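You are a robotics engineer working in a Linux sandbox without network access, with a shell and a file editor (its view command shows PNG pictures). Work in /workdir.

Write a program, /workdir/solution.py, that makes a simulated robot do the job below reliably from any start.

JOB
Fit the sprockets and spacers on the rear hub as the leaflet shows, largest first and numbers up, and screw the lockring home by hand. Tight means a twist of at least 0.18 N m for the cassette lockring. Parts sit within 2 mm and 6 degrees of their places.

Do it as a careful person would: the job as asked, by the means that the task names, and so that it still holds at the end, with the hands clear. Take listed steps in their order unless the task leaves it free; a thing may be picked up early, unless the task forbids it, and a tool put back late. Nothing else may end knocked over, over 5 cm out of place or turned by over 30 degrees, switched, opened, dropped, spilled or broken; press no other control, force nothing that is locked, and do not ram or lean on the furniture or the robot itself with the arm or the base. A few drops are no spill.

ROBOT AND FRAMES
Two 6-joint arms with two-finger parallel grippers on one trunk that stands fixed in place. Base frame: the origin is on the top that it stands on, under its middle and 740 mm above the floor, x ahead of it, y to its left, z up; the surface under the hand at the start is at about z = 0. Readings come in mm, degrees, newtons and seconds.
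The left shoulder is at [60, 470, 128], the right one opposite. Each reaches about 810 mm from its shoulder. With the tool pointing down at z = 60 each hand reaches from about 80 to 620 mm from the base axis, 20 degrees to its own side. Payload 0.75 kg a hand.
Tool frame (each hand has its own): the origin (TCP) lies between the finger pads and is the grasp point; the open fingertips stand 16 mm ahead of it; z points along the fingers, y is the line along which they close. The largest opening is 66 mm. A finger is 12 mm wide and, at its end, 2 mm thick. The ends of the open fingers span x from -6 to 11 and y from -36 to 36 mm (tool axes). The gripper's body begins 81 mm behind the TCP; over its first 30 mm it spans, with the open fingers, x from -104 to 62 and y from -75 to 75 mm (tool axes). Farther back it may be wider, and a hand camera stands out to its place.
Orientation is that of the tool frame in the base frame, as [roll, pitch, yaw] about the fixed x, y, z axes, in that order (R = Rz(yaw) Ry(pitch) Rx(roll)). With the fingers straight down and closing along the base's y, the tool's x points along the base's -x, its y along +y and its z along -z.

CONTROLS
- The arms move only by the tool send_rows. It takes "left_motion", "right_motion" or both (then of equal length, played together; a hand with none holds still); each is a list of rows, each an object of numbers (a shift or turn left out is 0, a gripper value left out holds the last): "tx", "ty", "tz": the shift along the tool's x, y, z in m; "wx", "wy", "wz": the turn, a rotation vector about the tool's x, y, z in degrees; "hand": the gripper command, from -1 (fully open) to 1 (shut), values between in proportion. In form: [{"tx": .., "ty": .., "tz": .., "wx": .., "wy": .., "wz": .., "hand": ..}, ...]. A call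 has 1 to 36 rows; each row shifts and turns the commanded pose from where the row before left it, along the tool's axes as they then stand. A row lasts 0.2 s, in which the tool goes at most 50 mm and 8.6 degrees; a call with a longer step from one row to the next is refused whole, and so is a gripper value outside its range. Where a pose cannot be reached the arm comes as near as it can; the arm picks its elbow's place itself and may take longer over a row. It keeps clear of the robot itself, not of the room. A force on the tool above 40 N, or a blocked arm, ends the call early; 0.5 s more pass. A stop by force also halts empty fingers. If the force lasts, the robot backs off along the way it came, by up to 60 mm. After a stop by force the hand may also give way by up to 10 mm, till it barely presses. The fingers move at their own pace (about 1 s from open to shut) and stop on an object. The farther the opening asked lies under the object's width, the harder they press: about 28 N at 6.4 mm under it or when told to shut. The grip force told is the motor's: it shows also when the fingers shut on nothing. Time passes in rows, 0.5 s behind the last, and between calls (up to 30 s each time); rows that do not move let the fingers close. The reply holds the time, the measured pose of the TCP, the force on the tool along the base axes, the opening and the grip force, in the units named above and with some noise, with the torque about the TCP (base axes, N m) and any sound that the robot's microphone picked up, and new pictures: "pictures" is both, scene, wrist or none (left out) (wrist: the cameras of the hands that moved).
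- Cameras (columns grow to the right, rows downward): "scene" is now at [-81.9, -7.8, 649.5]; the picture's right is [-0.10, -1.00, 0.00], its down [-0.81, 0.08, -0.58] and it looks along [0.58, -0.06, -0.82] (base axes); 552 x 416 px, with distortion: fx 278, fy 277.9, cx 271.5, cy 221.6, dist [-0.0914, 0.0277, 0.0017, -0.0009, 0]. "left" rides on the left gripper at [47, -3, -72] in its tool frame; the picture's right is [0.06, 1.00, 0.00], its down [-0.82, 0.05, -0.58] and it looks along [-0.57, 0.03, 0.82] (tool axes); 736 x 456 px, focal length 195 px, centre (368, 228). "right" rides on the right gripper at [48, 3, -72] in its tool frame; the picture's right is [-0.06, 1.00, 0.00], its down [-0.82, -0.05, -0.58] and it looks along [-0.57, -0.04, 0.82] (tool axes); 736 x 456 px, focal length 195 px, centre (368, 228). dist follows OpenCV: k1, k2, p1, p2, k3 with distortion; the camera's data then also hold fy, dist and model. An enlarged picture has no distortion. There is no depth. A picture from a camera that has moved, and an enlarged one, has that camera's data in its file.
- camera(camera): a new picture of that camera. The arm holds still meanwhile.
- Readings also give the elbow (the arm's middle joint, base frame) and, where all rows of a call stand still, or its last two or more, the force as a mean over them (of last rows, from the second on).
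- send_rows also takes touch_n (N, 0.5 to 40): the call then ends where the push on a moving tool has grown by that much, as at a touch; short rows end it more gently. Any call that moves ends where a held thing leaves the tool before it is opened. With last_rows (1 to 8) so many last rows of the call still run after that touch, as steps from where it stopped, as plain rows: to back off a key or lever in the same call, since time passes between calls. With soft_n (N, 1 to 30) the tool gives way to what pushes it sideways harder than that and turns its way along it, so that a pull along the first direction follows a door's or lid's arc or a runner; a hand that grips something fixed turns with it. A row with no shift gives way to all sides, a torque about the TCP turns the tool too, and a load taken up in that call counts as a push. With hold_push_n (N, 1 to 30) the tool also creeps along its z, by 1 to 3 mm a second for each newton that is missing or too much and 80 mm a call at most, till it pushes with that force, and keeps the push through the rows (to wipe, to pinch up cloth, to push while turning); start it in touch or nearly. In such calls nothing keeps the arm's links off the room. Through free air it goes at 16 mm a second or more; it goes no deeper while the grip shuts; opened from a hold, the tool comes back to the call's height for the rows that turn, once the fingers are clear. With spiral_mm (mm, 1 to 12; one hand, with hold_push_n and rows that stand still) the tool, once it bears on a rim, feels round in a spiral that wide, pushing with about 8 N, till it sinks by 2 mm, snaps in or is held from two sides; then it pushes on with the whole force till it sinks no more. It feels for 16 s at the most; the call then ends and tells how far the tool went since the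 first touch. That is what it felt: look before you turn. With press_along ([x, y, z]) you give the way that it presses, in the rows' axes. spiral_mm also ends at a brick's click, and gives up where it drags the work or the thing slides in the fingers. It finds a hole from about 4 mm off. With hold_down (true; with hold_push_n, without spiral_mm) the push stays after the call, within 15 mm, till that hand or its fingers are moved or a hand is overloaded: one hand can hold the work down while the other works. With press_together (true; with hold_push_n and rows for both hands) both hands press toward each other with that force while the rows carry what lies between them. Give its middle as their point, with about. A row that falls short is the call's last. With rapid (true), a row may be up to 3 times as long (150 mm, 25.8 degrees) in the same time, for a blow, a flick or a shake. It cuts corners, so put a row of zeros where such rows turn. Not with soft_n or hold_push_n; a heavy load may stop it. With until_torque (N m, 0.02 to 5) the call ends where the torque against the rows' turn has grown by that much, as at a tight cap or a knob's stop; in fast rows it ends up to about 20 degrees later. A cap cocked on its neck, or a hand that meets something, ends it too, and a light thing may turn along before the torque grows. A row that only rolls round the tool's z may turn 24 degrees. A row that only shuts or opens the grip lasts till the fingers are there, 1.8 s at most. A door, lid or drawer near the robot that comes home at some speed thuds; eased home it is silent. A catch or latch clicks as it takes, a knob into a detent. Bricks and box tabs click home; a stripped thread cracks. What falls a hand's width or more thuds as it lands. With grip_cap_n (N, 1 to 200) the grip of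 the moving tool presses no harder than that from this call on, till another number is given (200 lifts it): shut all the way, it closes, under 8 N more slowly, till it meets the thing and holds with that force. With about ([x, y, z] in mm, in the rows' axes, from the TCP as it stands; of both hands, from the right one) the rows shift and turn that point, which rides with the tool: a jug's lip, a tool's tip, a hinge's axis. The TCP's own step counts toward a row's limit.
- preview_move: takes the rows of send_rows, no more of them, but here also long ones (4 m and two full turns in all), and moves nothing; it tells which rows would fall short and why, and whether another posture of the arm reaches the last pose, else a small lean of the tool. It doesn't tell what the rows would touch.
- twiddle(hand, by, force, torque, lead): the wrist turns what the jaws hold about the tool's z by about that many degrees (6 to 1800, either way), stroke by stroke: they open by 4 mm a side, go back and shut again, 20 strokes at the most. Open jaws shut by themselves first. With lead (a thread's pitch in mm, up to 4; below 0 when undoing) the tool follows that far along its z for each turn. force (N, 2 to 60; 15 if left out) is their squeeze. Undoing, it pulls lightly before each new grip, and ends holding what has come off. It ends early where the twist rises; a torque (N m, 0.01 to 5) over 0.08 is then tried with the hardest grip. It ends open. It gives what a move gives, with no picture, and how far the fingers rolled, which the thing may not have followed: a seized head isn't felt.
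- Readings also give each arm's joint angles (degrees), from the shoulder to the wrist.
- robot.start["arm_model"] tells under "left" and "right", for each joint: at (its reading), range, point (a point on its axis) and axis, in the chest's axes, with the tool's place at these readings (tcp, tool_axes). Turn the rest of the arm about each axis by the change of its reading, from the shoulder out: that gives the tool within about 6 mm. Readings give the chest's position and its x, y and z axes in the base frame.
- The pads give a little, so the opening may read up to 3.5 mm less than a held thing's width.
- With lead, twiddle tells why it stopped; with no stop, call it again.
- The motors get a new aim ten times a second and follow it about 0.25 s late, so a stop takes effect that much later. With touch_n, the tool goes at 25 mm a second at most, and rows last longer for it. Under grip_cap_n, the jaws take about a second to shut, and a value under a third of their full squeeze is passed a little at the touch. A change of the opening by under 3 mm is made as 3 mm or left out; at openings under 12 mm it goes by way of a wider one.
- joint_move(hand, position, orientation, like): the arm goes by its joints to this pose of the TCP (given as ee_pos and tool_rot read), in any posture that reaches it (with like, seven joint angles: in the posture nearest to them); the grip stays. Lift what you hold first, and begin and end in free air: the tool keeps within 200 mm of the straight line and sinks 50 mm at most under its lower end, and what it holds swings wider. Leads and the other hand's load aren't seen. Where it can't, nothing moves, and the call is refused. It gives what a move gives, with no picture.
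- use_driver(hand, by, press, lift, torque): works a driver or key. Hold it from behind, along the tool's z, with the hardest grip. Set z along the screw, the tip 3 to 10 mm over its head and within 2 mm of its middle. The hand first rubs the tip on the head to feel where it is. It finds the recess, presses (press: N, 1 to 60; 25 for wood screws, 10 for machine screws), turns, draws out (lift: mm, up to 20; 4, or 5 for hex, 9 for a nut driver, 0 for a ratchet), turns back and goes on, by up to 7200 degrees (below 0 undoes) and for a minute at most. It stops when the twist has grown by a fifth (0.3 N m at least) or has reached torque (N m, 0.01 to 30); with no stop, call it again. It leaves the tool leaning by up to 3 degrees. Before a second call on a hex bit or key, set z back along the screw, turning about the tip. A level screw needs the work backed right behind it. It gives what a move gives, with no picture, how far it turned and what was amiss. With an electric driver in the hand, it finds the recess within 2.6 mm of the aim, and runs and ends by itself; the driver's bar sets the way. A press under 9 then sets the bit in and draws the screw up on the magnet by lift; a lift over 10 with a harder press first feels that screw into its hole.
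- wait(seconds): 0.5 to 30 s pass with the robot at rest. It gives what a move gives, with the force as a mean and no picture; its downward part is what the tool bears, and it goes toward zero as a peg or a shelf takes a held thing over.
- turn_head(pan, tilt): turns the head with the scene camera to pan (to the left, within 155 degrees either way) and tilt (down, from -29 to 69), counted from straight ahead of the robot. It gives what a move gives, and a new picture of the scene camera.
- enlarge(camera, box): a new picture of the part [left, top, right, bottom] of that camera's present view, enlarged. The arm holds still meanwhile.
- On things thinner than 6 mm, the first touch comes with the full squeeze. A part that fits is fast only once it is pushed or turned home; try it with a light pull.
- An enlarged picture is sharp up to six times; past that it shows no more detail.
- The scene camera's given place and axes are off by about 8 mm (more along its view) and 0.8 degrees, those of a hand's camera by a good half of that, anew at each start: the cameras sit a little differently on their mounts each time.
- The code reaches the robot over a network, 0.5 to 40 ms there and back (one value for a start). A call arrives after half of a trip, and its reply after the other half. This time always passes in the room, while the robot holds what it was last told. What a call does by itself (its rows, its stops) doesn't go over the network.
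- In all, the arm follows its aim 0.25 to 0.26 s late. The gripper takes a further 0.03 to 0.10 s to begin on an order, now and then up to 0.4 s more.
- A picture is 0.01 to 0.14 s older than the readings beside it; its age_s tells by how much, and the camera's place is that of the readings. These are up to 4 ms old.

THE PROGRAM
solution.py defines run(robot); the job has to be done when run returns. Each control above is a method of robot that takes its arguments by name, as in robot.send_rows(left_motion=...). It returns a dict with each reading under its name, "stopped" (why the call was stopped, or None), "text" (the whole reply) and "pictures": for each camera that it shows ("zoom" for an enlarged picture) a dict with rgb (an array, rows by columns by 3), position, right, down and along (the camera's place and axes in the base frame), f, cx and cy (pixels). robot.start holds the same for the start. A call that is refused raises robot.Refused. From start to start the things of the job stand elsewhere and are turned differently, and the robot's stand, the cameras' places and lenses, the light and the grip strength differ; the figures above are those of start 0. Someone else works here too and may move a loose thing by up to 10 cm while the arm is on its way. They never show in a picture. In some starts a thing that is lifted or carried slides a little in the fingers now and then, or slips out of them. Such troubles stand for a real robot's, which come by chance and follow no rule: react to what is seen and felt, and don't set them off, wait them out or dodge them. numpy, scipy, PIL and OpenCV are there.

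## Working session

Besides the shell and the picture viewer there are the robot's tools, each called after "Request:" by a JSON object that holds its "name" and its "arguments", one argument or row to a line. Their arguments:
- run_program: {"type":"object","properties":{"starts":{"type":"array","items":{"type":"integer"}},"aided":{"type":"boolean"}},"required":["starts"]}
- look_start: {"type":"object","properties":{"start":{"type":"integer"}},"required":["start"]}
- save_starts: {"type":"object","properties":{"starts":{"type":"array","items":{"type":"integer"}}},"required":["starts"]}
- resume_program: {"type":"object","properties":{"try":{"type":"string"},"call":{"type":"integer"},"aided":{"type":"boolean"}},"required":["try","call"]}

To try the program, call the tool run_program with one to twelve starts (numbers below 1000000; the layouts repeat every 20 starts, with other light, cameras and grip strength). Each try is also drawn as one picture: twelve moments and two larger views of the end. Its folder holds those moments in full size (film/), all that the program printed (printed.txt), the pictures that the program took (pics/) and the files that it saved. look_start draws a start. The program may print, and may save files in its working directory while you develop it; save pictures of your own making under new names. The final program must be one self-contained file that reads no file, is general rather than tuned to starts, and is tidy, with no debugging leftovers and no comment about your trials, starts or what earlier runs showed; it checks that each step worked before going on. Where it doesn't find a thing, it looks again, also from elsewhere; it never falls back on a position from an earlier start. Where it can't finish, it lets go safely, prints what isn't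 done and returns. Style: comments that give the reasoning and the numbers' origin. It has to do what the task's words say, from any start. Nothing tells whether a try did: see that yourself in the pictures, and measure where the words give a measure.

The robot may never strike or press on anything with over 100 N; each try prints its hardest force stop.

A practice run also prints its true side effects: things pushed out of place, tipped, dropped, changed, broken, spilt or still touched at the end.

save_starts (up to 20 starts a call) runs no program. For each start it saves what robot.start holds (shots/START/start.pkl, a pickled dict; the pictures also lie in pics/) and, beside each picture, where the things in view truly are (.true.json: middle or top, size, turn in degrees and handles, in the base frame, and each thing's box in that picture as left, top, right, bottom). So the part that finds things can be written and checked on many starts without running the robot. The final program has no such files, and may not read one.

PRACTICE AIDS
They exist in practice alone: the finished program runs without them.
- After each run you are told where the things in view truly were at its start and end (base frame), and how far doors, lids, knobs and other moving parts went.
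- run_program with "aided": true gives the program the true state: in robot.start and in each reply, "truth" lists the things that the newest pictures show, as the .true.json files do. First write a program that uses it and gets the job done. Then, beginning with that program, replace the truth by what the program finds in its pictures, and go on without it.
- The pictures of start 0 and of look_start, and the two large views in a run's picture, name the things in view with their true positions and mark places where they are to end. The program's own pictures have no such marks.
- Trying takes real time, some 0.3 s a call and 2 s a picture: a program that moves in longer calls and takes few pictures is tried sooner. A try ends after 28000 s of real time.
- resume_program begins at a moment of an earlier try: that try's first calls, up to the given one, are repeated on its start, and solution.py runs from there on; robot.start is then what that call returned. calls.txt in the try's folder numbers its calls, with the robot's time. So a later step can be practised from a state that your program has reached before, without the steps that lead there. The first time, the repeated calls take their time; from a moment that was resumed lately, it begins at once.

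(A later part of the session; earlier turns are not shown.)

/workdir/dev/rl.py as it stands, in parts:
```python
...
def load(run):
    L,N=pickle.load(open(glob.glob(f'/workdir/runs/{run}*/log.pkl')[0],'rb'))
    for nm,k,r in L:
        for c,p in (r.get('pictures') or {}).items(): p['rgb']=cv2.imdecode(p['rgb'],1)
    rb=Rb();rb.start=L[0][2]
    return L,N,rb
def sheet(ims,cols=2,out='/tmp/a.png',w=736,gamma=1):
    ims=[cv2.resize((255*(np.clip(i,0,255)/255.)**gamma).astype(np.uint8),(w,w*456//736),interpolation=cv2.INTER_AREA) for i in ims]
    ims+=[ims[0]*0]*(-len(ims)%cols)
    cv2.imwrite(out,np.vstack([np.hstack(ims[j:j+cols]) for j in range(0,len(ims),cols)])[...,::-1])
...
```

```bash
cd /workdir && cat src/h_job.py
```

```text
# ---------------------------------------------------------------------------
# The job
# ---------------------------------------------------------------------------

class Failure(Exception):
    """The job cannot be finished."""


def steps(corners, counts):
    """The rows of a path through these corners, with so many rows from each to the next."""
    corners = np.array(corners, float)
    return np.vstack([np.linspace(a, b, n + 1)[1:] for a, b, n in zip(corners, corners[1:], counts)])


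class Job:
    def __init__(self, robot):
        self.robot = robot
        self.arms = {side: Arm(robot, side) for side in ("right", "left")}
        self.arm = None  # the one at work
        self.parts = cassette()
        self.hub = flat_pose(*HUB_PLACE, HUB_TOP)

    def use(self, side):
        """Go on with this arm, the other one standing aside."""
        if self.arm and self.arm.side != side:
            park(self.arm)
        self.arm = self.arms[side]

    def others(self, part):
        return [other for other in self.parts if other is not part]

    # Finding things

    def survey(self, picture=None):
        """Find the board with the head's camera, then calibrate both hands against it."""
        for pan, tilt in ((0, 55), (0, 45), (25, 55), (-25, 55), (0, 65)):
            picture = picture or self.robot.turn_head(pan=pan, tilt=tilt)["pictures"]["scene"]
            merit, board = find_board(picture)
            picture = None
            # The board scores 0.6 to 0.9, as the arms hide more or less of it.
            if merit < 0.45:
                continue
            for arm in self.arms.values():
                arm.board = board
                park(arm, False)
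            known = []
            for arm in self.arms.values():
                known.append(calibrate(arm))
                park(arm)
            if all(known):
                self.arm = None
                return
        raise Failure("the work board is not found")

    def find(self, part):
        """See where a part is: first where it should be, then all over the board and round it."""
        if apart(part.pose, self.hub) < 60 and self.look_on_hub(part):
            return
        if apart(part.pose, part.home) < 15 and self.look_at_home(part):
            return
        if not self.search(part):
            # The board itself may have been shifted.
            self.survey()
            if not self.search(part):
                raise Failure("the %s is not found" % part.name)

    def hover(self, part, place):
        """Look at a place from just over it, with the hand set to take the part there."""
        self.use(part.side)
        place = flat_pose(*place[:3, 3], yaw_of(part.pose))
        travel(self.arm, part.grip.at(place, self.headings(part, place)[0], 0, 28), hand=hand_for(part.grip.open))
        return self.arm.look_at(apply(place, UP * part.thickness), part.reach + 12)

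    def look_at_home(self, part):
        view = self.hover(part, part.home)
        fit = see_at_home(view, part)
        note(view, part.shape, fit, 'located')  # dbg
        if fit.share > 0.62:
            part.pose = flat_pose(*fit.pose[:2, 3], part.home[2, 3], yaw_of(fit.pose))
            return True
        return self.accept(part, view, scattered(part.home, spread((5, 5, 2), (7, 7, 0)), 4000) @ part.home)

    def look_on_hub(self, part):
        view = self.hover(part, self.hub)
        self.hub = see_hub(view, self.hub)
        fit = see_on_hub(view, part, self.hub)
        note(view, part.shape, fit, 'SEATED', part.seat)  # dbg
        if fit.share > 0.45 and (fit.share > 0.7 or fit.pose[2, 3] < part.seat + 2):
            part.pose = fit.pose
            return True
        return self.accept(part, view, scattered(self.hub, spread((4, 4, 4), (9, 9, 0)), 6000) @ self.hub)

    def accept(self, part, view, poses):
        """Take the part to be near one of these poses, if it shows there and is not one of its likes."""
        fit = see_anyhow(view, part, poses)
        note(view, part.shape, fit, 'anyhow', truth(part))  # dbg
        mistaken = any(np.linalg.norm((fit.pose - other.pose)[:3, 3]) < (2.5 if apart(other.pose, self.hub) < 5 else 12)
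                       for other in self.others(part))
        if fit.share < 0.5 or mistaken or not -6 < fit.pose[2, 3] < HUB_TOP + 15:
            return False
        part.pose = fit.pose
        return True

    def search(self, part):
        """Look down on the board from one place after another, the nearest first."""
        relief = Relief(self.others(part))
        places = [np.array([x, y]) for x in (-100, 70) for y in (-270, -160, -50, 50, 160, 270)]
        last = np.clip(part.pose[:2, 3], (-100, -270), (70, 270))
        for place in [last] + sorted(places, key=lambda place: np.linalg.norm(place - last)):
            self.use(part.side if abs(place[1]) < 40 else "left" if place[1] > 0 else "right")
            arm = self.arm

            def overview(heading):
                # Leaning this little, the camera sees what is right below it clear of the fingers.
                axes = hand_axes(heading, 10 * DEG, True)
                return [pose(np.r_[place, 290] - axes @ arm.mount[:3, 3], axes)]
            try:
                travel(arm, *overview(heading_for(arm, overview, azimuth(arm, place))), hand=-1.0)
            except Trouble:
                continue
            view = arm.look_at(np.r_[place, BOARD_TOP], 125)
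            ROBOT.note('overview', cam=view.camera, place=place, part=part.name, truth=truth(part), others=[p.pose for p in self.parts], hidden=view.hidden > 0)  # dbg
            stacks = resting_poses(part, place, relief)
            slack = 3.2 * view.scale(np.r_[place, BOARD_TOP])
            poses, merit = np.vstack(stacks), np.concatenate([view.score(part.rough, s, slack) for s in stacks])
            for other in self.others(part):
                merit[apart(poses, other.pose) < 9] = -np.inf
            for _ in range(4):
                best = poses[merit.argmax()]
                near = apart(poses, best) < 12
                if self.accept(part, arm.look_at(best[:3, 3], part.reach + 15), poses[near]):
                    return True
                merit[near] = -np.inf
        return False

    # Taking and leaving

    def headings(self, part, place):
        """The hand's headings for taking the part at a place and for putting it on the hub."""
        arm, grip = self.arm, part.grip

        def at_place(heading):
            return [grip.at(place, heading), aloft(grip.at(place, heading))]

        def at_hub(heading):
            hold = Hold(grip, np.eye(4), heading)
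            return [hold.over(self.hub, 0, 0, -7, 0), hold.over(self.hub, 0, 0, 24, 9)]
        if part.name == "lockring":
            # With the wrist near one end of its range, so that a whole stroke lies ahead.
            return (azimuth(arm, HUB_PLACE) + 75 * DEG,) * 2
        # The arm gives most evenly when it slides the part at this angle to its own plane.
        preferred = azimuth(arm, HUB_PLACE) + arm.sign * 36 * DEG
        if part.teeth:
            turned = yaw_of(place)
            second = heading_for(arm, lambda heading: at_place(heading + turned) + at_hub(heading), preferred)
            return second + turned, second
        second = heading_for(arm, at_hub, preferred)
        # At -8 degrees the fingers pass between the ribs that carry a spacer.
        return second if apart(place, self.hub) < 15 else heading_for(arm, at_place, -8 * DEG), second

    def take(self, part, grip, heading):
        """Come down on the part and shut the fingers."""
        arm = self.arm

        def at(ahead, above):
            return grip.at(part.pose, heading, ahead, above)
        if grip.wedged:
            settle(arm, at(7, 22), 0.7, 3)
            settle(arm, at(7, 0), 1.0, 1.2, 10)
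            arm.through([at(ahead, 0) for ahead in np.linspace(6, -2.5, 8)])
        else:
            settle(arm, at(0, 11), 0.7, 3)
            settle(arm, at(0, 0), 1.0, 1.0, 10, 3)
        arm.grip(0)
        part.hold = Hold(grip, part.pose, heading)
        part.hold.ring = inverse(arm.tool()) @ part.pose

    def watch(self, part):
        """See that the part is still in the fingers, and how it lies there."""
        arm, hold = self.arm, part.hold
        if abs(arm.opening - hold.grip.width) > min(4.0, 0.6 * hold.grip.width):
            raise Trouble("the fingers are not holding the %s" % part.name)
        guess = arm.tool() @ hold.ring
        view = arm.look_at(guess[:3, 3], part.reach + 8)
        fit = see_in_hand(view, part, guess, arm.tool() @ pose(hold.grip.pad))
        note(view, part.shape, fit, 'held', 'moved', twist_between(guess, fit.pose) / spread(1, 1), arm.opening)  # dbg
        if fit.share > 0.45:
            spin = 0.0 if part.teeth else yaw_of(inverse(fit.pose) @ guess)
            hold.ring = inverse(arm.tool()) @ fit.pose @ flat_pose(0, 0, 0, spin)
        return view

    def pick(self, part, heading, fussy):
        """Take the part in its proper grip and lift it.  A doubtful grip is given up before lifting."""
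        arm, grip = self.arm, part.grip
        self.take(part, grip, heading)
        self.watch(part)
        slip = inverse(part.hold.meant) @ part.hold.ring
        log('   grip: depth %.1f tilt %.1f' % (slip[2, 3], tilt_of(slip) / DEG), arm.opening)  # dbg
        # A wedged part squirts out where the fingers have shut more than 0.7 mm farther.
        if grip.wedged and arm.opening < grip.width - 0.7:
            raise Trouble("the %s is not wedged deep enough" % part.name)
        if fussy and not (-1.8 < slip[2, 3] < grip.deepest and tilt_of(slip) < 5 * DEG):
            raise Trouble("the %s sits badly in the fingers" % part.name)
        arm.move(raised(arm.tool(), 25), 10)

    def let_go(self, part):
        arm, hold = self.arm, part.hold
        part.pose, part.hold = arm.tool() @ hold.ring, None
        arm.relax()
        arm.grip(min(hold.grip.width + 8, 66))
        if hold.grip.wedged:
            arm.move(pose(turn(UP * (yaw_of(part.pose) + hold.bearing)) @ [8, 0, 0]) @ arm.tool(), 10)
        arm.move(raised(arm.tool(), 25), 10)

    def rest_for(self, part, hold, relief):
        """A pose on top of its peg (for the lockring, on the mat) that the hand can bring the part to, or None."""
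        place = np.r_[part.home[:2, 3], PEG_TOP if part.home[2, 3] == RIB_TOP else BOARD_TOP]
        for heading in (-8,) if part.teeth else sorted(range(-188, 172, 30), key=abs):
            post = part.post(place, heading * DEG - hold.bearing)
            tool = hold.over(post, 0, 0, 0, 0)
            goals = (tool, aloft(hold.over(post, 0, 0, 0, 8)))
            if relief.clearance(tool, hold.grip.width + 8) > 0 and min(self.arm.room(self.arm.posture(goal)) for goal in goals) > 3 * DEG:
                return post
        return None

    def put_back(self, part):
        """Set the held part down in its own place."""
        arm, hold = self.arm, part.hold
        relief = Relief(self.others(part))
        post = self.rest_for(part, hold, relief)
        if post is None:
            # It has swung too far in the fingers to be levelled; set it down as it hangs.
            hold.ring = hold.meant
            post = self.rest_for(part, hold, relief)
        if post is None:
            raise Trouble("the %s cannot be brought back" % part.name)
        if post[2, 3] == PEG_TOP:
            corners = [(-2.8, 0, 14, 8), (-2.8, 0, -3, 8), (1.8, 0, -3.5, 8), (1, 0, -4, 2)]
        else:
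            corners = [(0, 0, 14, 0), (0, 0, -1.5, 0)]
        travel(arm, hold.over(post, *corners[0]))
        self.watch(part)
        arm.through([hold.over(post, *row) for row in steps(corners, [8, 8, 4])])
        log('  put back', fmt(hold.against(post, arm.tool())))  # dbg
        self.let_go(part)

    def stray_grip(self, part, relief):
        """The grip and heading that clear the surroundings best and let the part be brought home."""
        def merit(choice):
            grip, heading = choice
            tool = grip.at(part.pose, heading)
            clear = min(relief.clearance(grip.at(part.pose, heading, 0, above), grip.open) for above in (0, 10, 25))
            return min(clear, 1.0) - tilt_of(tool @ pose(axes=np.diag([1, -1, -1])))
        choices = [(grip, heading * DEG) for grip in part.stray_grips() for heading in range(0, 360, 15)]
        for grip, heading in sorted(choices, key=merit, reverse=True):
            if merit((grip, heading)) < -3:
                break
            goals = [grip.at(part.pose, heading), aloft(grip.at(part.pose, heading, 0, 30))]
            if (min(self.arm.room(self.arm.posture(goal)) for goal in goals) > 5 * DEG
                    and self.rest_for(part, Hold(grip, part.pose, heading), relief) is not None):
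                log('  stray grip', fmt(grip.tool), 'heading %.0f merit %.1f' % (heading / DEG, merit((grip, heading))))  # dbg
                return grip, heading
        raise Failure("the %s lies where the hand cannot take it" % part.name)

    def fetch(self, part):
        """Bring a part that has strayed back to its place, where it can be taken in the proper grip."""
        self.use(part.side)
        arm, relief = self.arm, Relief(self.others(part))
        for _ in range(3):
            grip, heading = self.stray_grip(part, relief)
            travel(arm, grip.at(part.pose, heading, 0, 30), hand=hand_for(grip.open))
            before = part.pose
            poses = scattered(before, spread(3, (10, 10, 0)), 4000) @ before
            if not self.accept(part, arm.look_at(before[:3, 3], part.reach + 12), poses):
                raise Trouble("the %s is not where it seemed to be" % part.name)
            change = inverse(before) @ part.pose
            if np.linalg.norm(change[:3, 3]) < 4 and tilt_of(change) < 6 * DEG:
                break
        self.take(part, grip, heading)
        log('  taken', arm.opening, arm.force, fmt(inverse(grip.at(part.pose, heading)) @ arm.tool()))  # dbg
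        arm.move(grip.at(part.pose, heading, 0, 25), 10)
        self.watch(part)
        self.put_back(part)

    def free(self, part):
        """After a step has broken off, get the hand empty without letting the part fall, and rise."""
        if part.hold:
            try:
                self.watch(part)
                lying = self.arm.tool() @ part.hold.ring
                if lying[2, 3] > max(part.pose[2, 3] + 6, Relief([]).under(lying[:3, 3]) + 3):
                    self.put_back(part)
            except Trouble as trouble:
                log('  free:', trouble)  # dbg
        if part.hold:
            self.let_go(part)
        rise(self.arm)

    # Putting parts on the hub

    def thread(self, part, heading):
        """Work the held part over the top of the hub.

        The bore has but tenths of a millimetre of play, less than the arm can aim for.  So the
        part comes down tilted and short of the axis, is slid until the low side of its bore
        nests against the hub, and is then levelled and stirred home.
        """
        arm, hold = self.arm, part.hold
        tilt, push = TILT if part.thickness > 10 else (7, 1.8)

        def post():
            return part.post(self.hub[:3, 3], heading - hold.bearing)

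        def where():
            return hold.against(post(), arm.tool())

        def press(corners, counts):
            arm.through([hold.over(post(), ahead, across + side, *rest) for ahead, across, *rest in steps(corners, counts)])
            log('  press ', fmt(where()), arm.force @ (post() @ hold.way)[:3, :3], '%.1f' % side)  # dbg
        rise(arm)
        self.watch(part)
        travel(arm, hold.over(post(), -2.8, 0, 24, tilt))
        for _ in range(5):
            log('  attempt ')  # dbg
            arm.move(hold.over(post(), -2.8, 0, 9, tilt), 10)
            self.hub = see_hub(self.watch(part), self.hub)
            side = 0.0  # makes up for what friction keeps the hand off to one side
            press([(-2.8, 0, 9, tilt), (-2.8, 0, -5, tilt)], [7])
            side -= np.clip(where()[1, 3], -1.5, 1.5)
            press([(-2.8, 0, -5, tilt), (push, 0, -6, tilt)], [8])
            for _ in range(2):
                if abs(where()[1, 3]) > 0.7:
                    side -= np.clip(1.3 * where()[1, 3], -2, 2)
                    press([(push, 0, -6, tilt), (0, 0, -6, tilt), (push, 0, -6, tilt)], [3, 3])
            press([(push, 0, -6, tilt), (push, 1, -6, tilt * 2 / 3), (push, -1, -6, tilt / 3), (push / 2, 0, -6, 0)], [3, 3, 3])
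            for _ in range(2):
                side /= 2
                press([(push / 2, 0, -6, 0), (-1, 0, -6.5, 0), (0, 1, -7, 0), (0, -1, -7, 0), (0, 0, -7, 0)], [3, 2, 2, 2])
                self.watch(part)
                if where()[2, 3] < -1.7:
                    log('  on', fmt(where()))  # dbg
                    return
                if where()[2, 3] > -0.5 and tilt_of(where()) < 2.5 * DEG:
                    break  # it lies flat on the rim
            if tilt_of(where()) > 3.5 * DEG and np.linalg.norm(where()[:2, 3]) < 1.5:
                log('  cocked', fmt(where()))  # dbg
                return  # it is cocked on the hub; pulling would strip it from the fingers, pressing frees it
            self.lift_off(part)
        raise Trouble("the %s does not go on" % part.name)

    def lift_off(self, part):
        """Lift the held part off the hub's top, rocking it if it has caught there."""
        arm, hold = self.arm, part.hold
        for rock in (0, 2, 3):
            start = arm.tool() @ hold.ring
            arm.through([raised(start, 12 * t) @ pose(axes=turn(np.r_[polar(rock * DEG, 12 * t), 0])) @ inverse(hold.ring)
                         for t in np.linspace(0.1, 1, 10)])
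            if (arm.tool() @ hold.ring)[2, 3] > HUB_TOP + 3:
                return
            self.watch(part)
        raise Trouble("the %s sticks on the hub" % part.name)

    def press_home(self, part):
        """Press down a part that hangs on the hub, with a fingertip on either side and one on its high side."""
        self.use(part.side)
        arm = self.arm
        opening = np.clip(2 * part.radius - 12, 36.5, 62)
        grip = Grip((-4, 0, part.thickness), opening, 10)
        level = flat_pose(*self.hub[:2, 3], part.pose[2, 3])
        heading = azimuth(arm, HUB_PLACE)
        if tilt_of(part.pose) > 2 * DEG:
            heading += wrapped(np.arctan2(part.pose[1, 2], part.pose[0, 2]) + np.pi / 2 - heading, np.pi)
        heading = heading_for(arm, lambda heading: [grip.at(level, heading, 0, above) for above in (-8, 40)], heading)
        travel(arm, grip.at(level, heading, 0, 20), hand=hand_for(opening))
        settle(arm, grip.at(level, heading, 0, 10), 0.7, 3, 10)
        corners = [(0, 0, 10, 0), (0, 0, -5, 0), (1.5, 0, -7, 5), (0, 1.5, -7, 0), (-1.5, 0, -8, -5), (0, -1.5, -8, 0), (0, 0, -8, 0)]
        arm.through([grip.at(flat_pose(x, y, z) @ level, heading + twist * DEG)
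                     for x, y, z, twist in steps(corners, [10, 3, 3, 3, 3, 2])])
        log('  pressed home', tips_of(arm.tool()), arm.force)  # dbg
        arm.move(raised(arm.tool(), 30), 10)

    def fit(self, part):
        """Get a sprocket or spacer onto its seat, from wherever it is."""
        pressed = False
        for attempt in range(14):
            log('== ' if attempt == 0 else '-- ', part.name, truth(part))  # dbg
            try:
                self.find(part)
                on_hub, height = apart(part.pose, self.hub) < 3, part.pose[2, 3]
                if on_hub and height < part.seat + 2 and tilt_of(part.pose) < 4 * DEG:
                    part.pose = flat_pose(*self.hub[:2, 3], part.seat)
                    return
                if on_hub and (not pressed or height < HUB_TOP - 6):
                    pressed = True
                    self.press_home(part)
                elif self.handy(part):
                    pressed = False
                    self.use(part.side)
                    first, second = self.headings(part, part.pose)
                    travel(self.arm, part.grip.at(part.pose, first, 0, 28), hand=hand_for(part.grip.open))
                    self.pick(part, first, attempt < 3)
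                    self.thread(part, second)
                    self.let_go(part)
                else:
                    self.fetch(part)
            except Trouble as trouble:
                log('TROUBLE', trouble)  # dbg
                self.free(part)
        raise Failure("the %s does not get onto its seat" % part.name)

    def handy(self, part):
        """Whether the part lies so that its proper grip can take it."""
        return min(apart(part.pose, self.hub), apart(part.pose, part.home)) < 7 and tilt_of(part.pose) < 12 * DEG

    # The lockring

    def start_ring(self, ring):
        """Set the held lockring on the hub and stir it, pressing, until it is centred in the thread."""
        arm, hold = self.arm, ring.hold
        post = flat_pose(*self.hub[:3, 3], self.headings(ring, self.hub)[1] - hold.bearing)
        travel(arm, hold.over(post, 0, 0, 5.5, 0))
        self.watch(ring)
        # The wrist turns it about its own axis, so it has to sit square in the fingers.
        if tilt_of(inverse(hold.meant) @ hold.ring) > 5 * DEG:
            raise Trouble("the lockring has slid askew in the fingers")
        settle(arm, hold.over(post, 0, 0, 4, 0), 0.5, 1.5, 10)
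        corners = [(0, 0, 4), (0, 0, -4), (1.5, 0, -5), (0, 1.5, -5), (-1.5, 0, -5), (0, -1.5, -5), (0, 0, -5)]
        arm.through([hold.over(post, *row, 0) for row in steps(corners, [14, 2, 2, 2, 2, 2])])
        log('  down ', fmt(hold.against(post, arm.tool())), arm.force)  # dbg

    def stroke(self, ring):
        """Turn the held lockring clockwise as far as the wrist goes, let go and turn back.  True once it is tight."""
        arm, twist = self.arm, 0.0
        start = arm.q[5]
        arm.roll(-160, 5, until_torque=0.15)
        log('  turned ', '%.0f' % ((arm.q[5] - start) / DEG), arm.force, arm.reply['left_moment'], arm.opening)  # dbg
        # The twist as read includes the wrist's own friction, up to 0.1 N m; 0.4 is safely over 0.18.
        while arm.q[5] > start - 155 * DEG and twist < 0.4 and self.strained < 45:
            if arm.roll(-4, 1, rest=3):
                raise Trouble("the hand was stopped while tightening")
            twist = arm.reply["left_moment"][2]
            self.strained += 4 * (twist > 0.27)
            log('  tight ', '%.0f' % ((arm.q[5] - start) / DEG), arm.reply['left_moment'], arm.opening)  # dbg
        ring.pose, ring.hold = flat_pose(*(arm.tool() @ ring.hold.ring)[:3, 3]), None
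        arm.relax()
        arm.grip(50)
        arm.move(raised(arm.tool(), 6), 10)
        arm.roll((start - arm.aim[5]) / DEG, 20)
        return twist >= 0.4 or self.strained >= 45

    def lock(self, ring):
        """Screw the lockring home.  A stroke of 160 degrees takes it 0.47 mm down; it has some 5 mm to go."""
        self.strained, tight, in_view = 0, False, False
        for attempt in range(40):
            log('== ' if attempt == 0 else '-- ', ring.name, truth(ring))  # dbg
            try:
                if not (in_view and self.see_ring(ring)):
                    self.find(ring)
                in_view = False
                caught = apart(ring.pose, self.hub) < 3 and ring.pose[2, 3] < HUB_TOP - 1.2
                if tight:
                    if caught and ring.pose[2, 3] < ring.seat + 2:
                        return
                    raise Failure("the lockring has gone tight before it is home")
                if not self.handy(ring):
                    self.fetch(ring)
                    continue
                self.use(ring.side)
                heading = self.headings(ring, ring.pose)[0]
                if caught:
                    ring.pose = flat_pose(*ring.pose[:3, 3])
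                    travel(self.arm, ring.grip.at(ring.pose, heading, 0, 6), hand=hand_for(50))
                    settle(self.arm, ring.grip.at(ring.pose, heading), 0.7, 1.5, 10, 3)
                    self.arm.grip(0)
                    ring.hold = Hold(ring.grip, ring.pose, heading)
                    log('  grip ', tips_of(self.arm.tool()), self.arm.opening)  # dbg
                    if abs(self.arm.opening - ring.grip.width) > 2:
                        raise Trouble("the fingers have missed the lockring")
                else:
                    travel(self.arm, ring.grip.at(ring.pose, heading, 0, 28), hand=hand_for(ring.grip.open))
                    self.pick(ring, heading, attempt < 3)
                    self.start_ring(ring)
                tight, in_view = self.stroke(ring), True
            except Trouble as trouble:
                log('TROUBLE', trouble)  # dbg
                self.free(ring)
        raise Failure("the lockring does not get tight")

    def see_ring(self, ring):
        """See the lockring from where a stroke has left the hand."""
        view = self.arm.look_at(self.hub[:3, 3], 35)
        fit = see_on_hub(view, ring, self.hub)
        note(view, ring.shape, fit, 'ring')  # dbg
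        if fit.share > 0.45:
            ring.pose = fit.pose
        return fit.share > 0.45


TILT = (7, 2.5)


def whole(robot):
    job = Job(robot)
    *stack, ring = job.parts
    try:
        job.survey(robot.start["pictures"]["scene"])
        for part in stack:
            job.fit(part)
        job.lock(ring)
    finally:
        if job.arm:
            park(job.arm)
```

```bash
cd /workdir && cat dev/log.py dev/none.py dev/stat.py dev/show.py dev/rl.py dev/rl_old.py; ls runs | tail -30; nproc; free -g
```

```text
import pickle, time, traceback, base64
np.set_printoptions(precision=2, suppress=True, linewidth=170)
class Logged:
    def __init__(s, robot):
        s.r = robot; s.start = robot.start; s.Refused = robot.Refused; s.log = []; s.truth = {}; s.spacers = []; s.hook = None; s.add('start', {}, robot.start); s.notes = []
    def add(s, name, k, r):
        r = dict(r)
        T = r.get('truth') or []
        for t in T: s.truth[t['name']] = t
        if any('spacer' in t['name'] for t in T): s.spacers = [t for t in T if 'spacer' in t['name']]
        if r.get('pictures'): r['pictures'] = {c: dict(p, rgb=cv2.imencode('.png', np.ascontiguousarray(p['rgb']))[1]) for c, p in r['pictures'].items()}
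        s.log.append((name, k, r))
    def __getattr__(s, name):
        def f(**k):
            if s.hook: k = s.hook(name, k)
            r = getattr(s.r, name)(**k); s.add(name, k, r); return r
        return f
    def note(s, kind, **k): s.notes.append((len(s.log) - 1, kind, k))
    def save(s): pickle.dump((s.log, s.notes), open('log.pkl', 'wb'))
def truth(part):
    T = ROBOT.truth
    if 'cassette work board' not in T: return ''
    key = {'17': 'seventeen', '15': 'fifteen', '13': 'thirteen', 'co': 'collared', 'lo': 'lockring', 'sp': 'cluster'}.get(part.name[:2])
    b = np.array(T['cassette work board']['centre']) * [1, 1, 0]
    ts = [t for n, t in T.items() if key in n] if key else ROBOT.spacers
    return 'TRUE ' + ' '.join('(%d %d %d y%d t%d)' % (*(t['centre'] - b), t['yaw'] + 90, t['tilt']) for t in ts)
def fmt(T): return '[%.2f %.2f %.2f | %.1f %.1f %.1f]' % (*T[:3, 3], *(turn_vector(T @ flat_pose(0, 0, 0, -yaw_of(T)))[:2] / DEG if 0 else turn_vector((T @ flat_pose(0, 0, 0, -yaw_of(T)))[:3, :3])[:2] / DEG), yaw_of(T) / DEG)
LINES = []
def log(*a): LINES.append('%3d ' % (len(ROBOT.log) - 1) + ' '.join(map(str, a)))
def note(view, shape, fit, tag, *more):
    ROBOT.note('fit', cam=view.camera, shape=[(e.points, e.along, e.wall) for e in shape], pose=fit.pose, tag=tag, share=fit.share); log(' %-8s' % tag, fmt(fit.pose), 'sh %.2f' % fit.share, *more)
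def run(robot):
    global ROBOT
    ROBOT = r = Logged(robot)
    try: experiment(r); log('DONE')
    except (Trouble, Failure) as e: log('FAILED', e)
    except Exception: log(traceback.format_exc()[-900:])
    finally: r.save(); open('lines.txt', 'w').write('\n'.join(LINES) + '\n'); print(LINES[-1])
def experiment(robot): whole(robot)
import sys,glob,re
for d in sorted(sum([glob.glob(f'/workdir/runs/{r}*') for r in sys.argv[1:]],[])):
    T=open(d+'/lines.txt').read(); out=[]
    for b in T.split('== ')[1:]:
        name=b.split()[0]; mv=[[float(x) for x in m.split()] for m in re.findall(r'moved \[([^\]]*)\]',b.split(' grip: ')[-1])]
        n=b.count(' attempt ')+b.count(' down '); z=re.findall(r' on +\[\S+ \S+ (\S+)',b); g=b.count(' grip: ')
        sl=max([max(map(abs,m[:3])) for m in mv[:2]] or [0])
        out.append('%s:%s%d(%s)%s%s'%(name[:2],'g%d,'%g if g>1 else '',n,z[-1][:4] if z else b.count(' turned '),'!%.1f'%sl if sl>.9 else '','T'*b.count('TROUBLE')))
    print(d[14:],' '.join(out),T.strip().split('\n')[-1][4:70])
exec(open('/workdir/dev/rl.py').read())
L,N,rb=load(sys.argv[1])
zs=[i for i,(nm,k,r) in enumerate(L) if 'zoom' in (r.get('pictures') or {})]
a=sys.argv[2]
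sel=eval('zs[%s]'%a) if ':' in a else [int(x) for x in a.split(',')]
w=int(sys.argv[3]) if len(sys.argv)>3 else 500
ims=[]
for i in sel:
    for p in L[i][2]['pictures'].values():
        img=(255*(p['rgb']/255.)**.7).astype(np.uint8).copy()
        for j,t,k in N:
            if j==i and t=='fit': overlay(View(p,k['cam']),[Edges(P,A,None,W) for P,A,W in k['shape']],k['pose'],img,(255,0,255) if k['tag']=='hub' else (0,255,0))
        cv2.putText(img,str(i),(5,30),0,1,(255,0,0),2);ims.append(img)
sheet(ims,cols=min(len(ims),max(1,1500//w)),w=w)
import pickle,time,sys,glob
exec(''.join(open(f).read() for f in sorted(glob.glob('/workdir/src/[a-z]_*.py'))))
np.set_printoptions(precision=2,suppress=True,linewidth=190)
class Rb: pass
def load(run):
    L,N=pickle.load(open(glob.glob(f'/workdir/runs/{run}*/log.pkl')[0],'rb'))
    for nm,k,r in L:
        for c,p in (r.get('pictures') or {}).items(): p['rgb']=cv2.imdecode(p['rgb'],1)
    rb=Rb();rb.start=L[0][2]
    return L,N,rb
def sheet(ims,cols=2,out='/tmp/a.png',w=736,gamma=1):
    ims=[cv2.resize((255*(np.clip(i,0,255)/255.)**gamma).astype(np.uint8),(w,w*456//736),interpolation=cv2.INTER_AREA) for i in ims]
    ims+=[ims[0]*0]*(-len(ims)%cols)
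    cv2.imwrite(out,np.vstack([np.hstack(ims[j:j+cols]) for j in range(0,len(ims),cols)])[...,::-1])
def overlay(v,shape,T,img=None,col=(0,255,0)):
    img=v.rgb.astype(np.uint8).copy() if img is None else img
    for e in shape:
        px,n,ok=v.trace(e.outline(apply(inverse(T),v.camera[:3,3])),e.along,T)
        for u in px[ok]: cv2.circle(img,(int(round(u[0]*16)),int(round(u[1]*16))),14,col,-1,cv2.LINE_AA,4)
    return img
def state(N,name,rb=None):
    i,t,k=[n for n in N if n[1]=='state' and n[2]['name']==name][-1]
    arms=[]
    for d in pickle.loads(k['arms']):
        a=Arm.__new__(Arm);a.__dict__.update(d);arms.append(a)
    return i,arms,pickle.loads(k['more'])
import pickle,time,sys,glob
exec(''.join(open(f).read() for f in sorted(glob.glob('/workdir/src_033/[a-z]_*.py'))))
np.set_printoptions(precision=2,suppress=True,linewidth=190)
class Rb: pass
def load(run):
    L,N=pickle.load(open(glob.glob(f'/workdir/runs/{run}*/log.pkl')[0],'rb'))
    for nm,k,r in L:
        for c,p in (r.get('pictures') or {}).items(): p['rgb']=cv2.imdecode(p['rgb'],1)
    rb=Rb();rb.start=L[0][2]
    return L,N,rb
def sheet(ims,cols=2,out='/tmp/a.png',w=736,gamma=1):
    ims=[cv2.resize((255*(np.clip(i,0,255)/255.)**gamma).astype(np.uint8),(w,w*456//736),interpolation=cv2.INTER_AREA) for i in ims]
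    ims+=[ims[0]*0]*(-len(ims)%cols)
    cv2.imwrite(out,np.vstack([np.hstack(ims[j:j+cols]) for j in range(0,len(ims),cols)])[...,::-1])
def overlay(v,shape,T,img=None,col=(0,255,0)):
    img=v.rgb.astype(np.uint8).copy() if img is None else img
    for e in shape:
        px,n,ok=v.trace(e.outline(apply(inverse(T),v.camera[:3,3])),e.along,T)
        for u in px[ok]: cv2.circle(img,(int(round(u[0]*16)),int(round(u[1]*16))),14,col,-1,cv2.LINE_AA,4)
    return img
def state(N,name,rb=None):
    i,t,k=[n for n in N if n[1]=='state' and n[2]['name']==name][-1]
    arms=[]
    for d in pickle.loads(k['arms']):
        a=Arm.__new__(Arm);a.__dict__.update(d);arms.append(a)
    return i,arms,pickle.loads(k['more'])
027_start9
028_start10
028_start11
028_start15
028_start3
028_start5
028_start7
029_start5
030_start11
030_start2
030_start7
031_start11
031_start2
031_start7
032_start0
032_start11
032_start2
032_start7
033_start20
033_start21
033_start23
033_start26
033_start27
033_start30
033_start31
033_start35
034_start26
034_start30
034_start31
034_start32
2
               total        used        free      shared  buff/cache   available
Mem:               3           0           3           0           0           3
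Swap:              0           0           0
```

```bash
cd /workdir && python3 dev/stat.py 033; tail -50 runs/033_start21/lines.txt | cut -c1-170
```

```text
033_start20 cl:1(-5.4) sp:1(-9.1) 17:1(-4.9) sp:1(-9.7) 15:1(-4.9) sp:1(-5.8) 13:2(-3.3) 11:4(-2.9) lo:1(11)!1.0 DONE
033_start21 cl:1(-4.1) sp:1(-8.2) 17:1(-2.2) sp:1(-7.5) 15:1(-4.6) sp:1(-5.0) 13:1(-4.3) 11:g2,1(-2.8) lo:1(9)!2.0 DONE
033_start23 cl:g4,1(0)TT TROUBLE the left arm was stopped: stopped in row 12 (left hand): t
033_start26 cl:1(-3.1)!2.9 sp:1(-11.)!1.4 17:0(0)T TROUBLE the right arm was stopped: stopped in row 4 (right hand): 
033_start27 cl:2(-4.1) sp:1(-6.6) 17:2(-4.3) sp:1(-7.9) 15:1(-7.7) sp:1(-5.9) 13:1(-2.8) 11:2(-1.8) lo:1(9)!1.8 DONE
033_start30 cl:1(-7.8) sp:1(-9.1) 17:0(0)T TROUBLE the right arm was stopped: stopped in row 6 (right hand): 
033_start31 cl:1(-4.6) sp:1(-6.1) 17:0(0)!3.2T TROUBLE the 17 is not seen in the fingers
033_start35 cl:1(-4.3) sp:1(-5.9) 17:1(-4.8) sp:1(-5.7) 15:2(-5.7) sp:0(0)TT TROUBLE the left arm was stopped: stopped in row 10 (left hand): t
249   press  [0.27 0.16 -1.26 | 0.4 -0.4 -0.0] [-7.36 -6.39 -2.8 ] -0.2
250   press  [0.11 0.08 -2.58 | 0.3 -0.3 -0.2] [-1.86 -2.86 -1.8 ] -0.1
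251  held     [30.94 -0.82 150.11 | -1.1 1.1 0.0] sh 0.80 moved [-0.41 -0.34 -0.3  -1.53  1.25  0.19] 45.8
251   on [-0.41 -0.02 -2.89 | -0.5 1.5 0.0]
255  hub      [31.47 -0.56 153.02 | 0.0 0.0 0.0] sh 0.58
255  SEATED   [31.53 -0.48 149.73 | -2.5 1.5 0.3] sh 0.88 149
259 == lock
262  located  [-81.43 -0.08 29.99 | -0.2 -0.1 -0.0] sh 0.83
272  held     [-80.98 1.33 154.89 | 1.1 0.4 2.3] sh 0.84 moved [ 0.43 -2.    0.71  0.45 -0.35  2.11] 37.7
274  held     [30.61 -0.88 160.03 | -0.2 0.5 0.2] sh 0.90 moved [ 0.15  0.39 -0.25 -0.27  0.44 -0.  ] 37.7
279   down   [0.10 -0.26 -1.11 | -0.6 -0.2 0.1] [-1.4  2.7 -1.3] [0.06, -0.17, -0.02] 37.7 [65.91 76.35] None None []
280   turned [-1.68 -1.31 -1.78 | 0.4 -2.3 -160.0] [-1.7 -1.1  1. ] [0.18, 0.06, 0.03] 37.7 [ 66.42 -83.39] None None []
285  ring     [30.83 -0.95 151.35 | 0.1 -0.3 -0.0] sh 0.81
288   grip   [-0.64 -0.39 -1.65 | 0.0 0.0 0.0] [-1.6  2.4 -0.2] [-0.05, -0.15, -0.01] 37.4 [64.97 76.7 ] None None []
288     tips [ 30.56  -0.94 161.58]
289   turned [-0.98 -0.43 -2.36 | -0.5 0.5 -159.5] [-1.   0.7  3. ] [0.12, 0.17, 0.06] 37.4 [ 64.62 -82.79] None None []
294  ring     [30.92 -0.98 150.78 | 0.1 -0.1 0.0] sh 0.83
298   grip   [-0.56 -0.42 -2.22 | 0.0 0.0 0.0] [ 4.9 -7.3  0.2] [0.16, 0.11, -0.01] 37.7 [65.36 76.73] None None []
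298     tips [ 31.48  -0.47 162.13]
299   turned [-1.62 -0.02 -2.60 | 0.6 -0.5 -159.4] [-0.9  0.9 -2.5] [-0.1, -0.05, 0.02] 37.7 [ 65.63 -82.53] None None []
304  ring     [30.58 -0.15 150.33 | 0.0 -0.2 -0.0] sh 0.87
308   grip   [-0.89 0.41 -2.67 | 0.0 0.0 0.0] [-4.1  5.9  0.1] [-0.48, -0.3, -0.01] 37.7 [65.25 76.62] None None []
308     tips [ 30.55   0.14 159.95]
309   turned [-1.62 0.82 -3.18 | -0.4 1.1 -159.3] [-1.2  1.2  0.1] [-0.26, -0.19, 0.0] 37.7 [ 65.27 -82.57] None None []
314  ring     [30.45 0.36 149.82 | 0.1 -0.3 -0.0] sh 0.79
318   grip   [-1.02 0.92 -3.18 | 0.0 0.0 0.0] [ 1.8 -4.4 -0.2] [0.24, 0.13, -0.06] 37.4 [65.23 76.83] None None []
318     tips [ 30.68  -0.52 162.88]
319   turned [-0.82 -0.95 -3.27 | -0.3 -0.8 -159.5] [0.1 1.5 0.3] [-0.09, -0.05, 0.04] 37.4 [ 65.36 -82.64] None None []
324  ring     [31.27 0.41 148.01 | 1.4 0.2 -0.0] sh 0.56
328   grip   [-0.20 0.97 -4.99 | 0.0 0.0 0.0] [ 3.8 -7.2  2.7] [0.43, 0.14, 0.01] 37.7 [66.02 76.44] None None []
328     tips [ 31.16   0.07 158.38]
329   turned [-2.67 -0.29 -5.39 | -0.5 -0.8 -159.5] [ 3.6 -6.7  0.8] [0.23, 0.24, 0.06] 37.7 [ 66.64 -82.84] None None []
334  ring     [30.34 0.43 148.64 | 0.2 -0.9 0.0] sh 0.70
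338   grip   [-1.13 0.99 -4.36 | 0.0 0.0 0.0] [ 1.5 -2.6  5.5] [0.06, 0.21, 0.06] 37.7 [66.09 76.74] None None []
338     tips [ 30.12   0.54 157.67]
339   turned [-2.52 0.47 -5.25 | -0.9 0.3 -159.7] [-0.7  2.3  0.2] [-0.06, 0.07, 0.04] 37.7 [ 66.13 -82.84] None None []
344  ring     [30.15 0.71 147.67 | 1.3 0.5 -0.0] sh 0.47
348   grip   [-1.32 1.28 -5.33 | 0.0 0.0 0.0] [ 6.6 -9.3 -0.2] [0.2, 0.18, -0.04] 37.4 [66.97 76.75] None None []
348     tips [ 30.33   0.6  155.44]
349   turned [-1.92 0.51 -5.64 | 0.3 -0.3 -158.6] [ 4.1 -6.3 -0.5] [-0.06, 0.02, 0.14] 37.7 [ 67.06 -81.71] None None []
354  ring     [30.65 0.68 147.07 | 0.7 -0.9 -0.0] sh 0.55
357   grip   [-0.82 1.25 -5.93 | 0.0 0.0 0.0] [-4.2  6.2 -0.3] [-0.14, -0.22, 0.0] 37.7 [66.48 76.7 ] None None []
357     tips [ 30.19   0.59 158.05]
358   turned [-0.75 1.12 -6.02 | 0.1 0.1 -8.2] [ 3.  -5.3  5.5] [0.19, 0.25, -0.24] 37.7 [66.27 68.48] stopped in row 3 (left hand):  None []
359   tight  [-0.79 1.09 -5.91 | 0.0 0.2 -9.0] [-2.1  2.3 -0.2] [-0.24, -0.01, 0.25] 37.7 [66.23 67.64] None None []
360   tight  [-0.80 0.96 -6.01 | 0.0 0.2 -12.7] [ 0.4 -0.6 -0.9] [-0.11, 0.09, 0.27] 37.7 [66.21 63.94] None None []
361   tight  [-0.76 0.93 -6.02 | 0.0 0.1 -16.5] [-0.6 -0.2  0.1] [-0.05, 0.1, 0.34] 37.7 [66.27 60.17] None None []
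362   tight  [-0.87 0.90 -6.02 | 0.0 0.1 -20.3] [-0.2 -1.4 -0.4] [-0.12, 0.05, 0.42] 37.7 [66.29 56.38] None None []
367  ring     [30.61 0.87 146.74 | 1.1 -0.4 -0.0] sh 0.51
369 DONE
```

```bash
cd /workdir && cat > /tmp/s.py <<'E'
exec(open('/workdir/dev/rl.py').read())
ims=[]
for run,idx in (('033_start21',(285,324,367)),('033_start20',None),('033_start27',None)):
    L,N,rb=load(run)
    R=[(j,k) for j,t,k in N if t=='fit' and k['tag']=='ring']
    print(run,[(j,round(k['pose'][2,3],1),round(k.get('share',0),2)) for j,k in R])
    for j,k in (R[0],R[len(R)//2],R[-1]):
        p=L[j][2]['pictures']['zoom']
        ims.append((255*(p['rgb']/255.)**.7).astype(np.uint8))
sheet(ims,cols=3,w=600)
E
python3 /tmp/s.py
```

```text
Traceback (most recent call last):
  File "/tmp/s.py", line 6, in <module>
    print(run,[(j,round(k['pose'][2,3],1),round(k.get('share',0),2)) for j,k in R])
                        ~^^^^^^^^
KeyError: 'pose'
```

View /tmp/a.png

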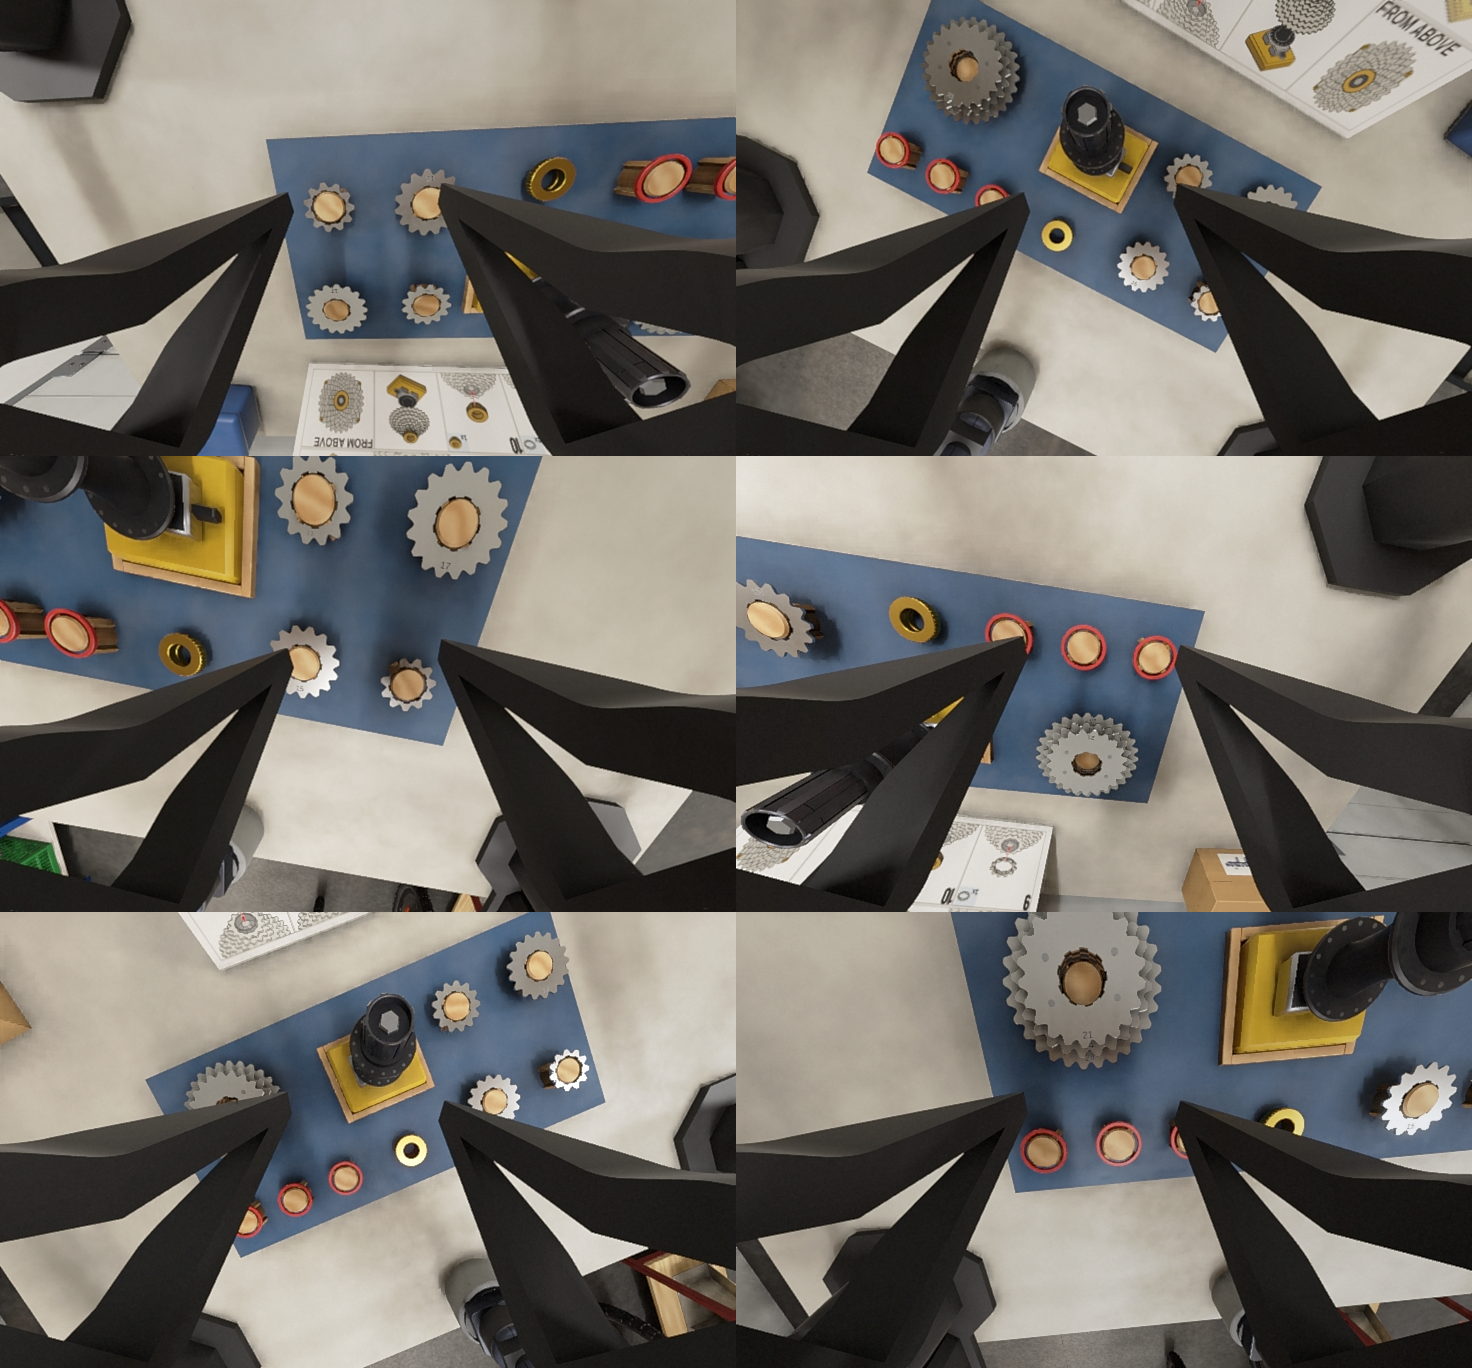

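```bash
cd /workdir && cat > /tmp/s.py <<'E'
exec(open('/workdir/dev/rl.py').read())
ims=[]
for run in ('033_start21','033_start20','033_start27'):
    L,N,rb=load(run)
    R=[(j,k) for j,t,k in N if t=='fit' and k['tag']=='ring']
    print(R[0][1].keys())
    for j,k in (R[0],R[len(R)//2],R[-1]):
        p=L[j][2]['pictures']['zoom']
        ims.append((255*(p['rgb']/255.)**.7).astype(np.uint8))
sheet(ims,cols=3,w=600)
E
python3 /tmp/s.py
```

```text
dict_keys(['cam', 'poses', 'tag', 'share'])
dict_keys(['cam', 'poses', 'tag', 'share'])
dict_keys(['cam', 'poses', 'tag', 'share'])
```

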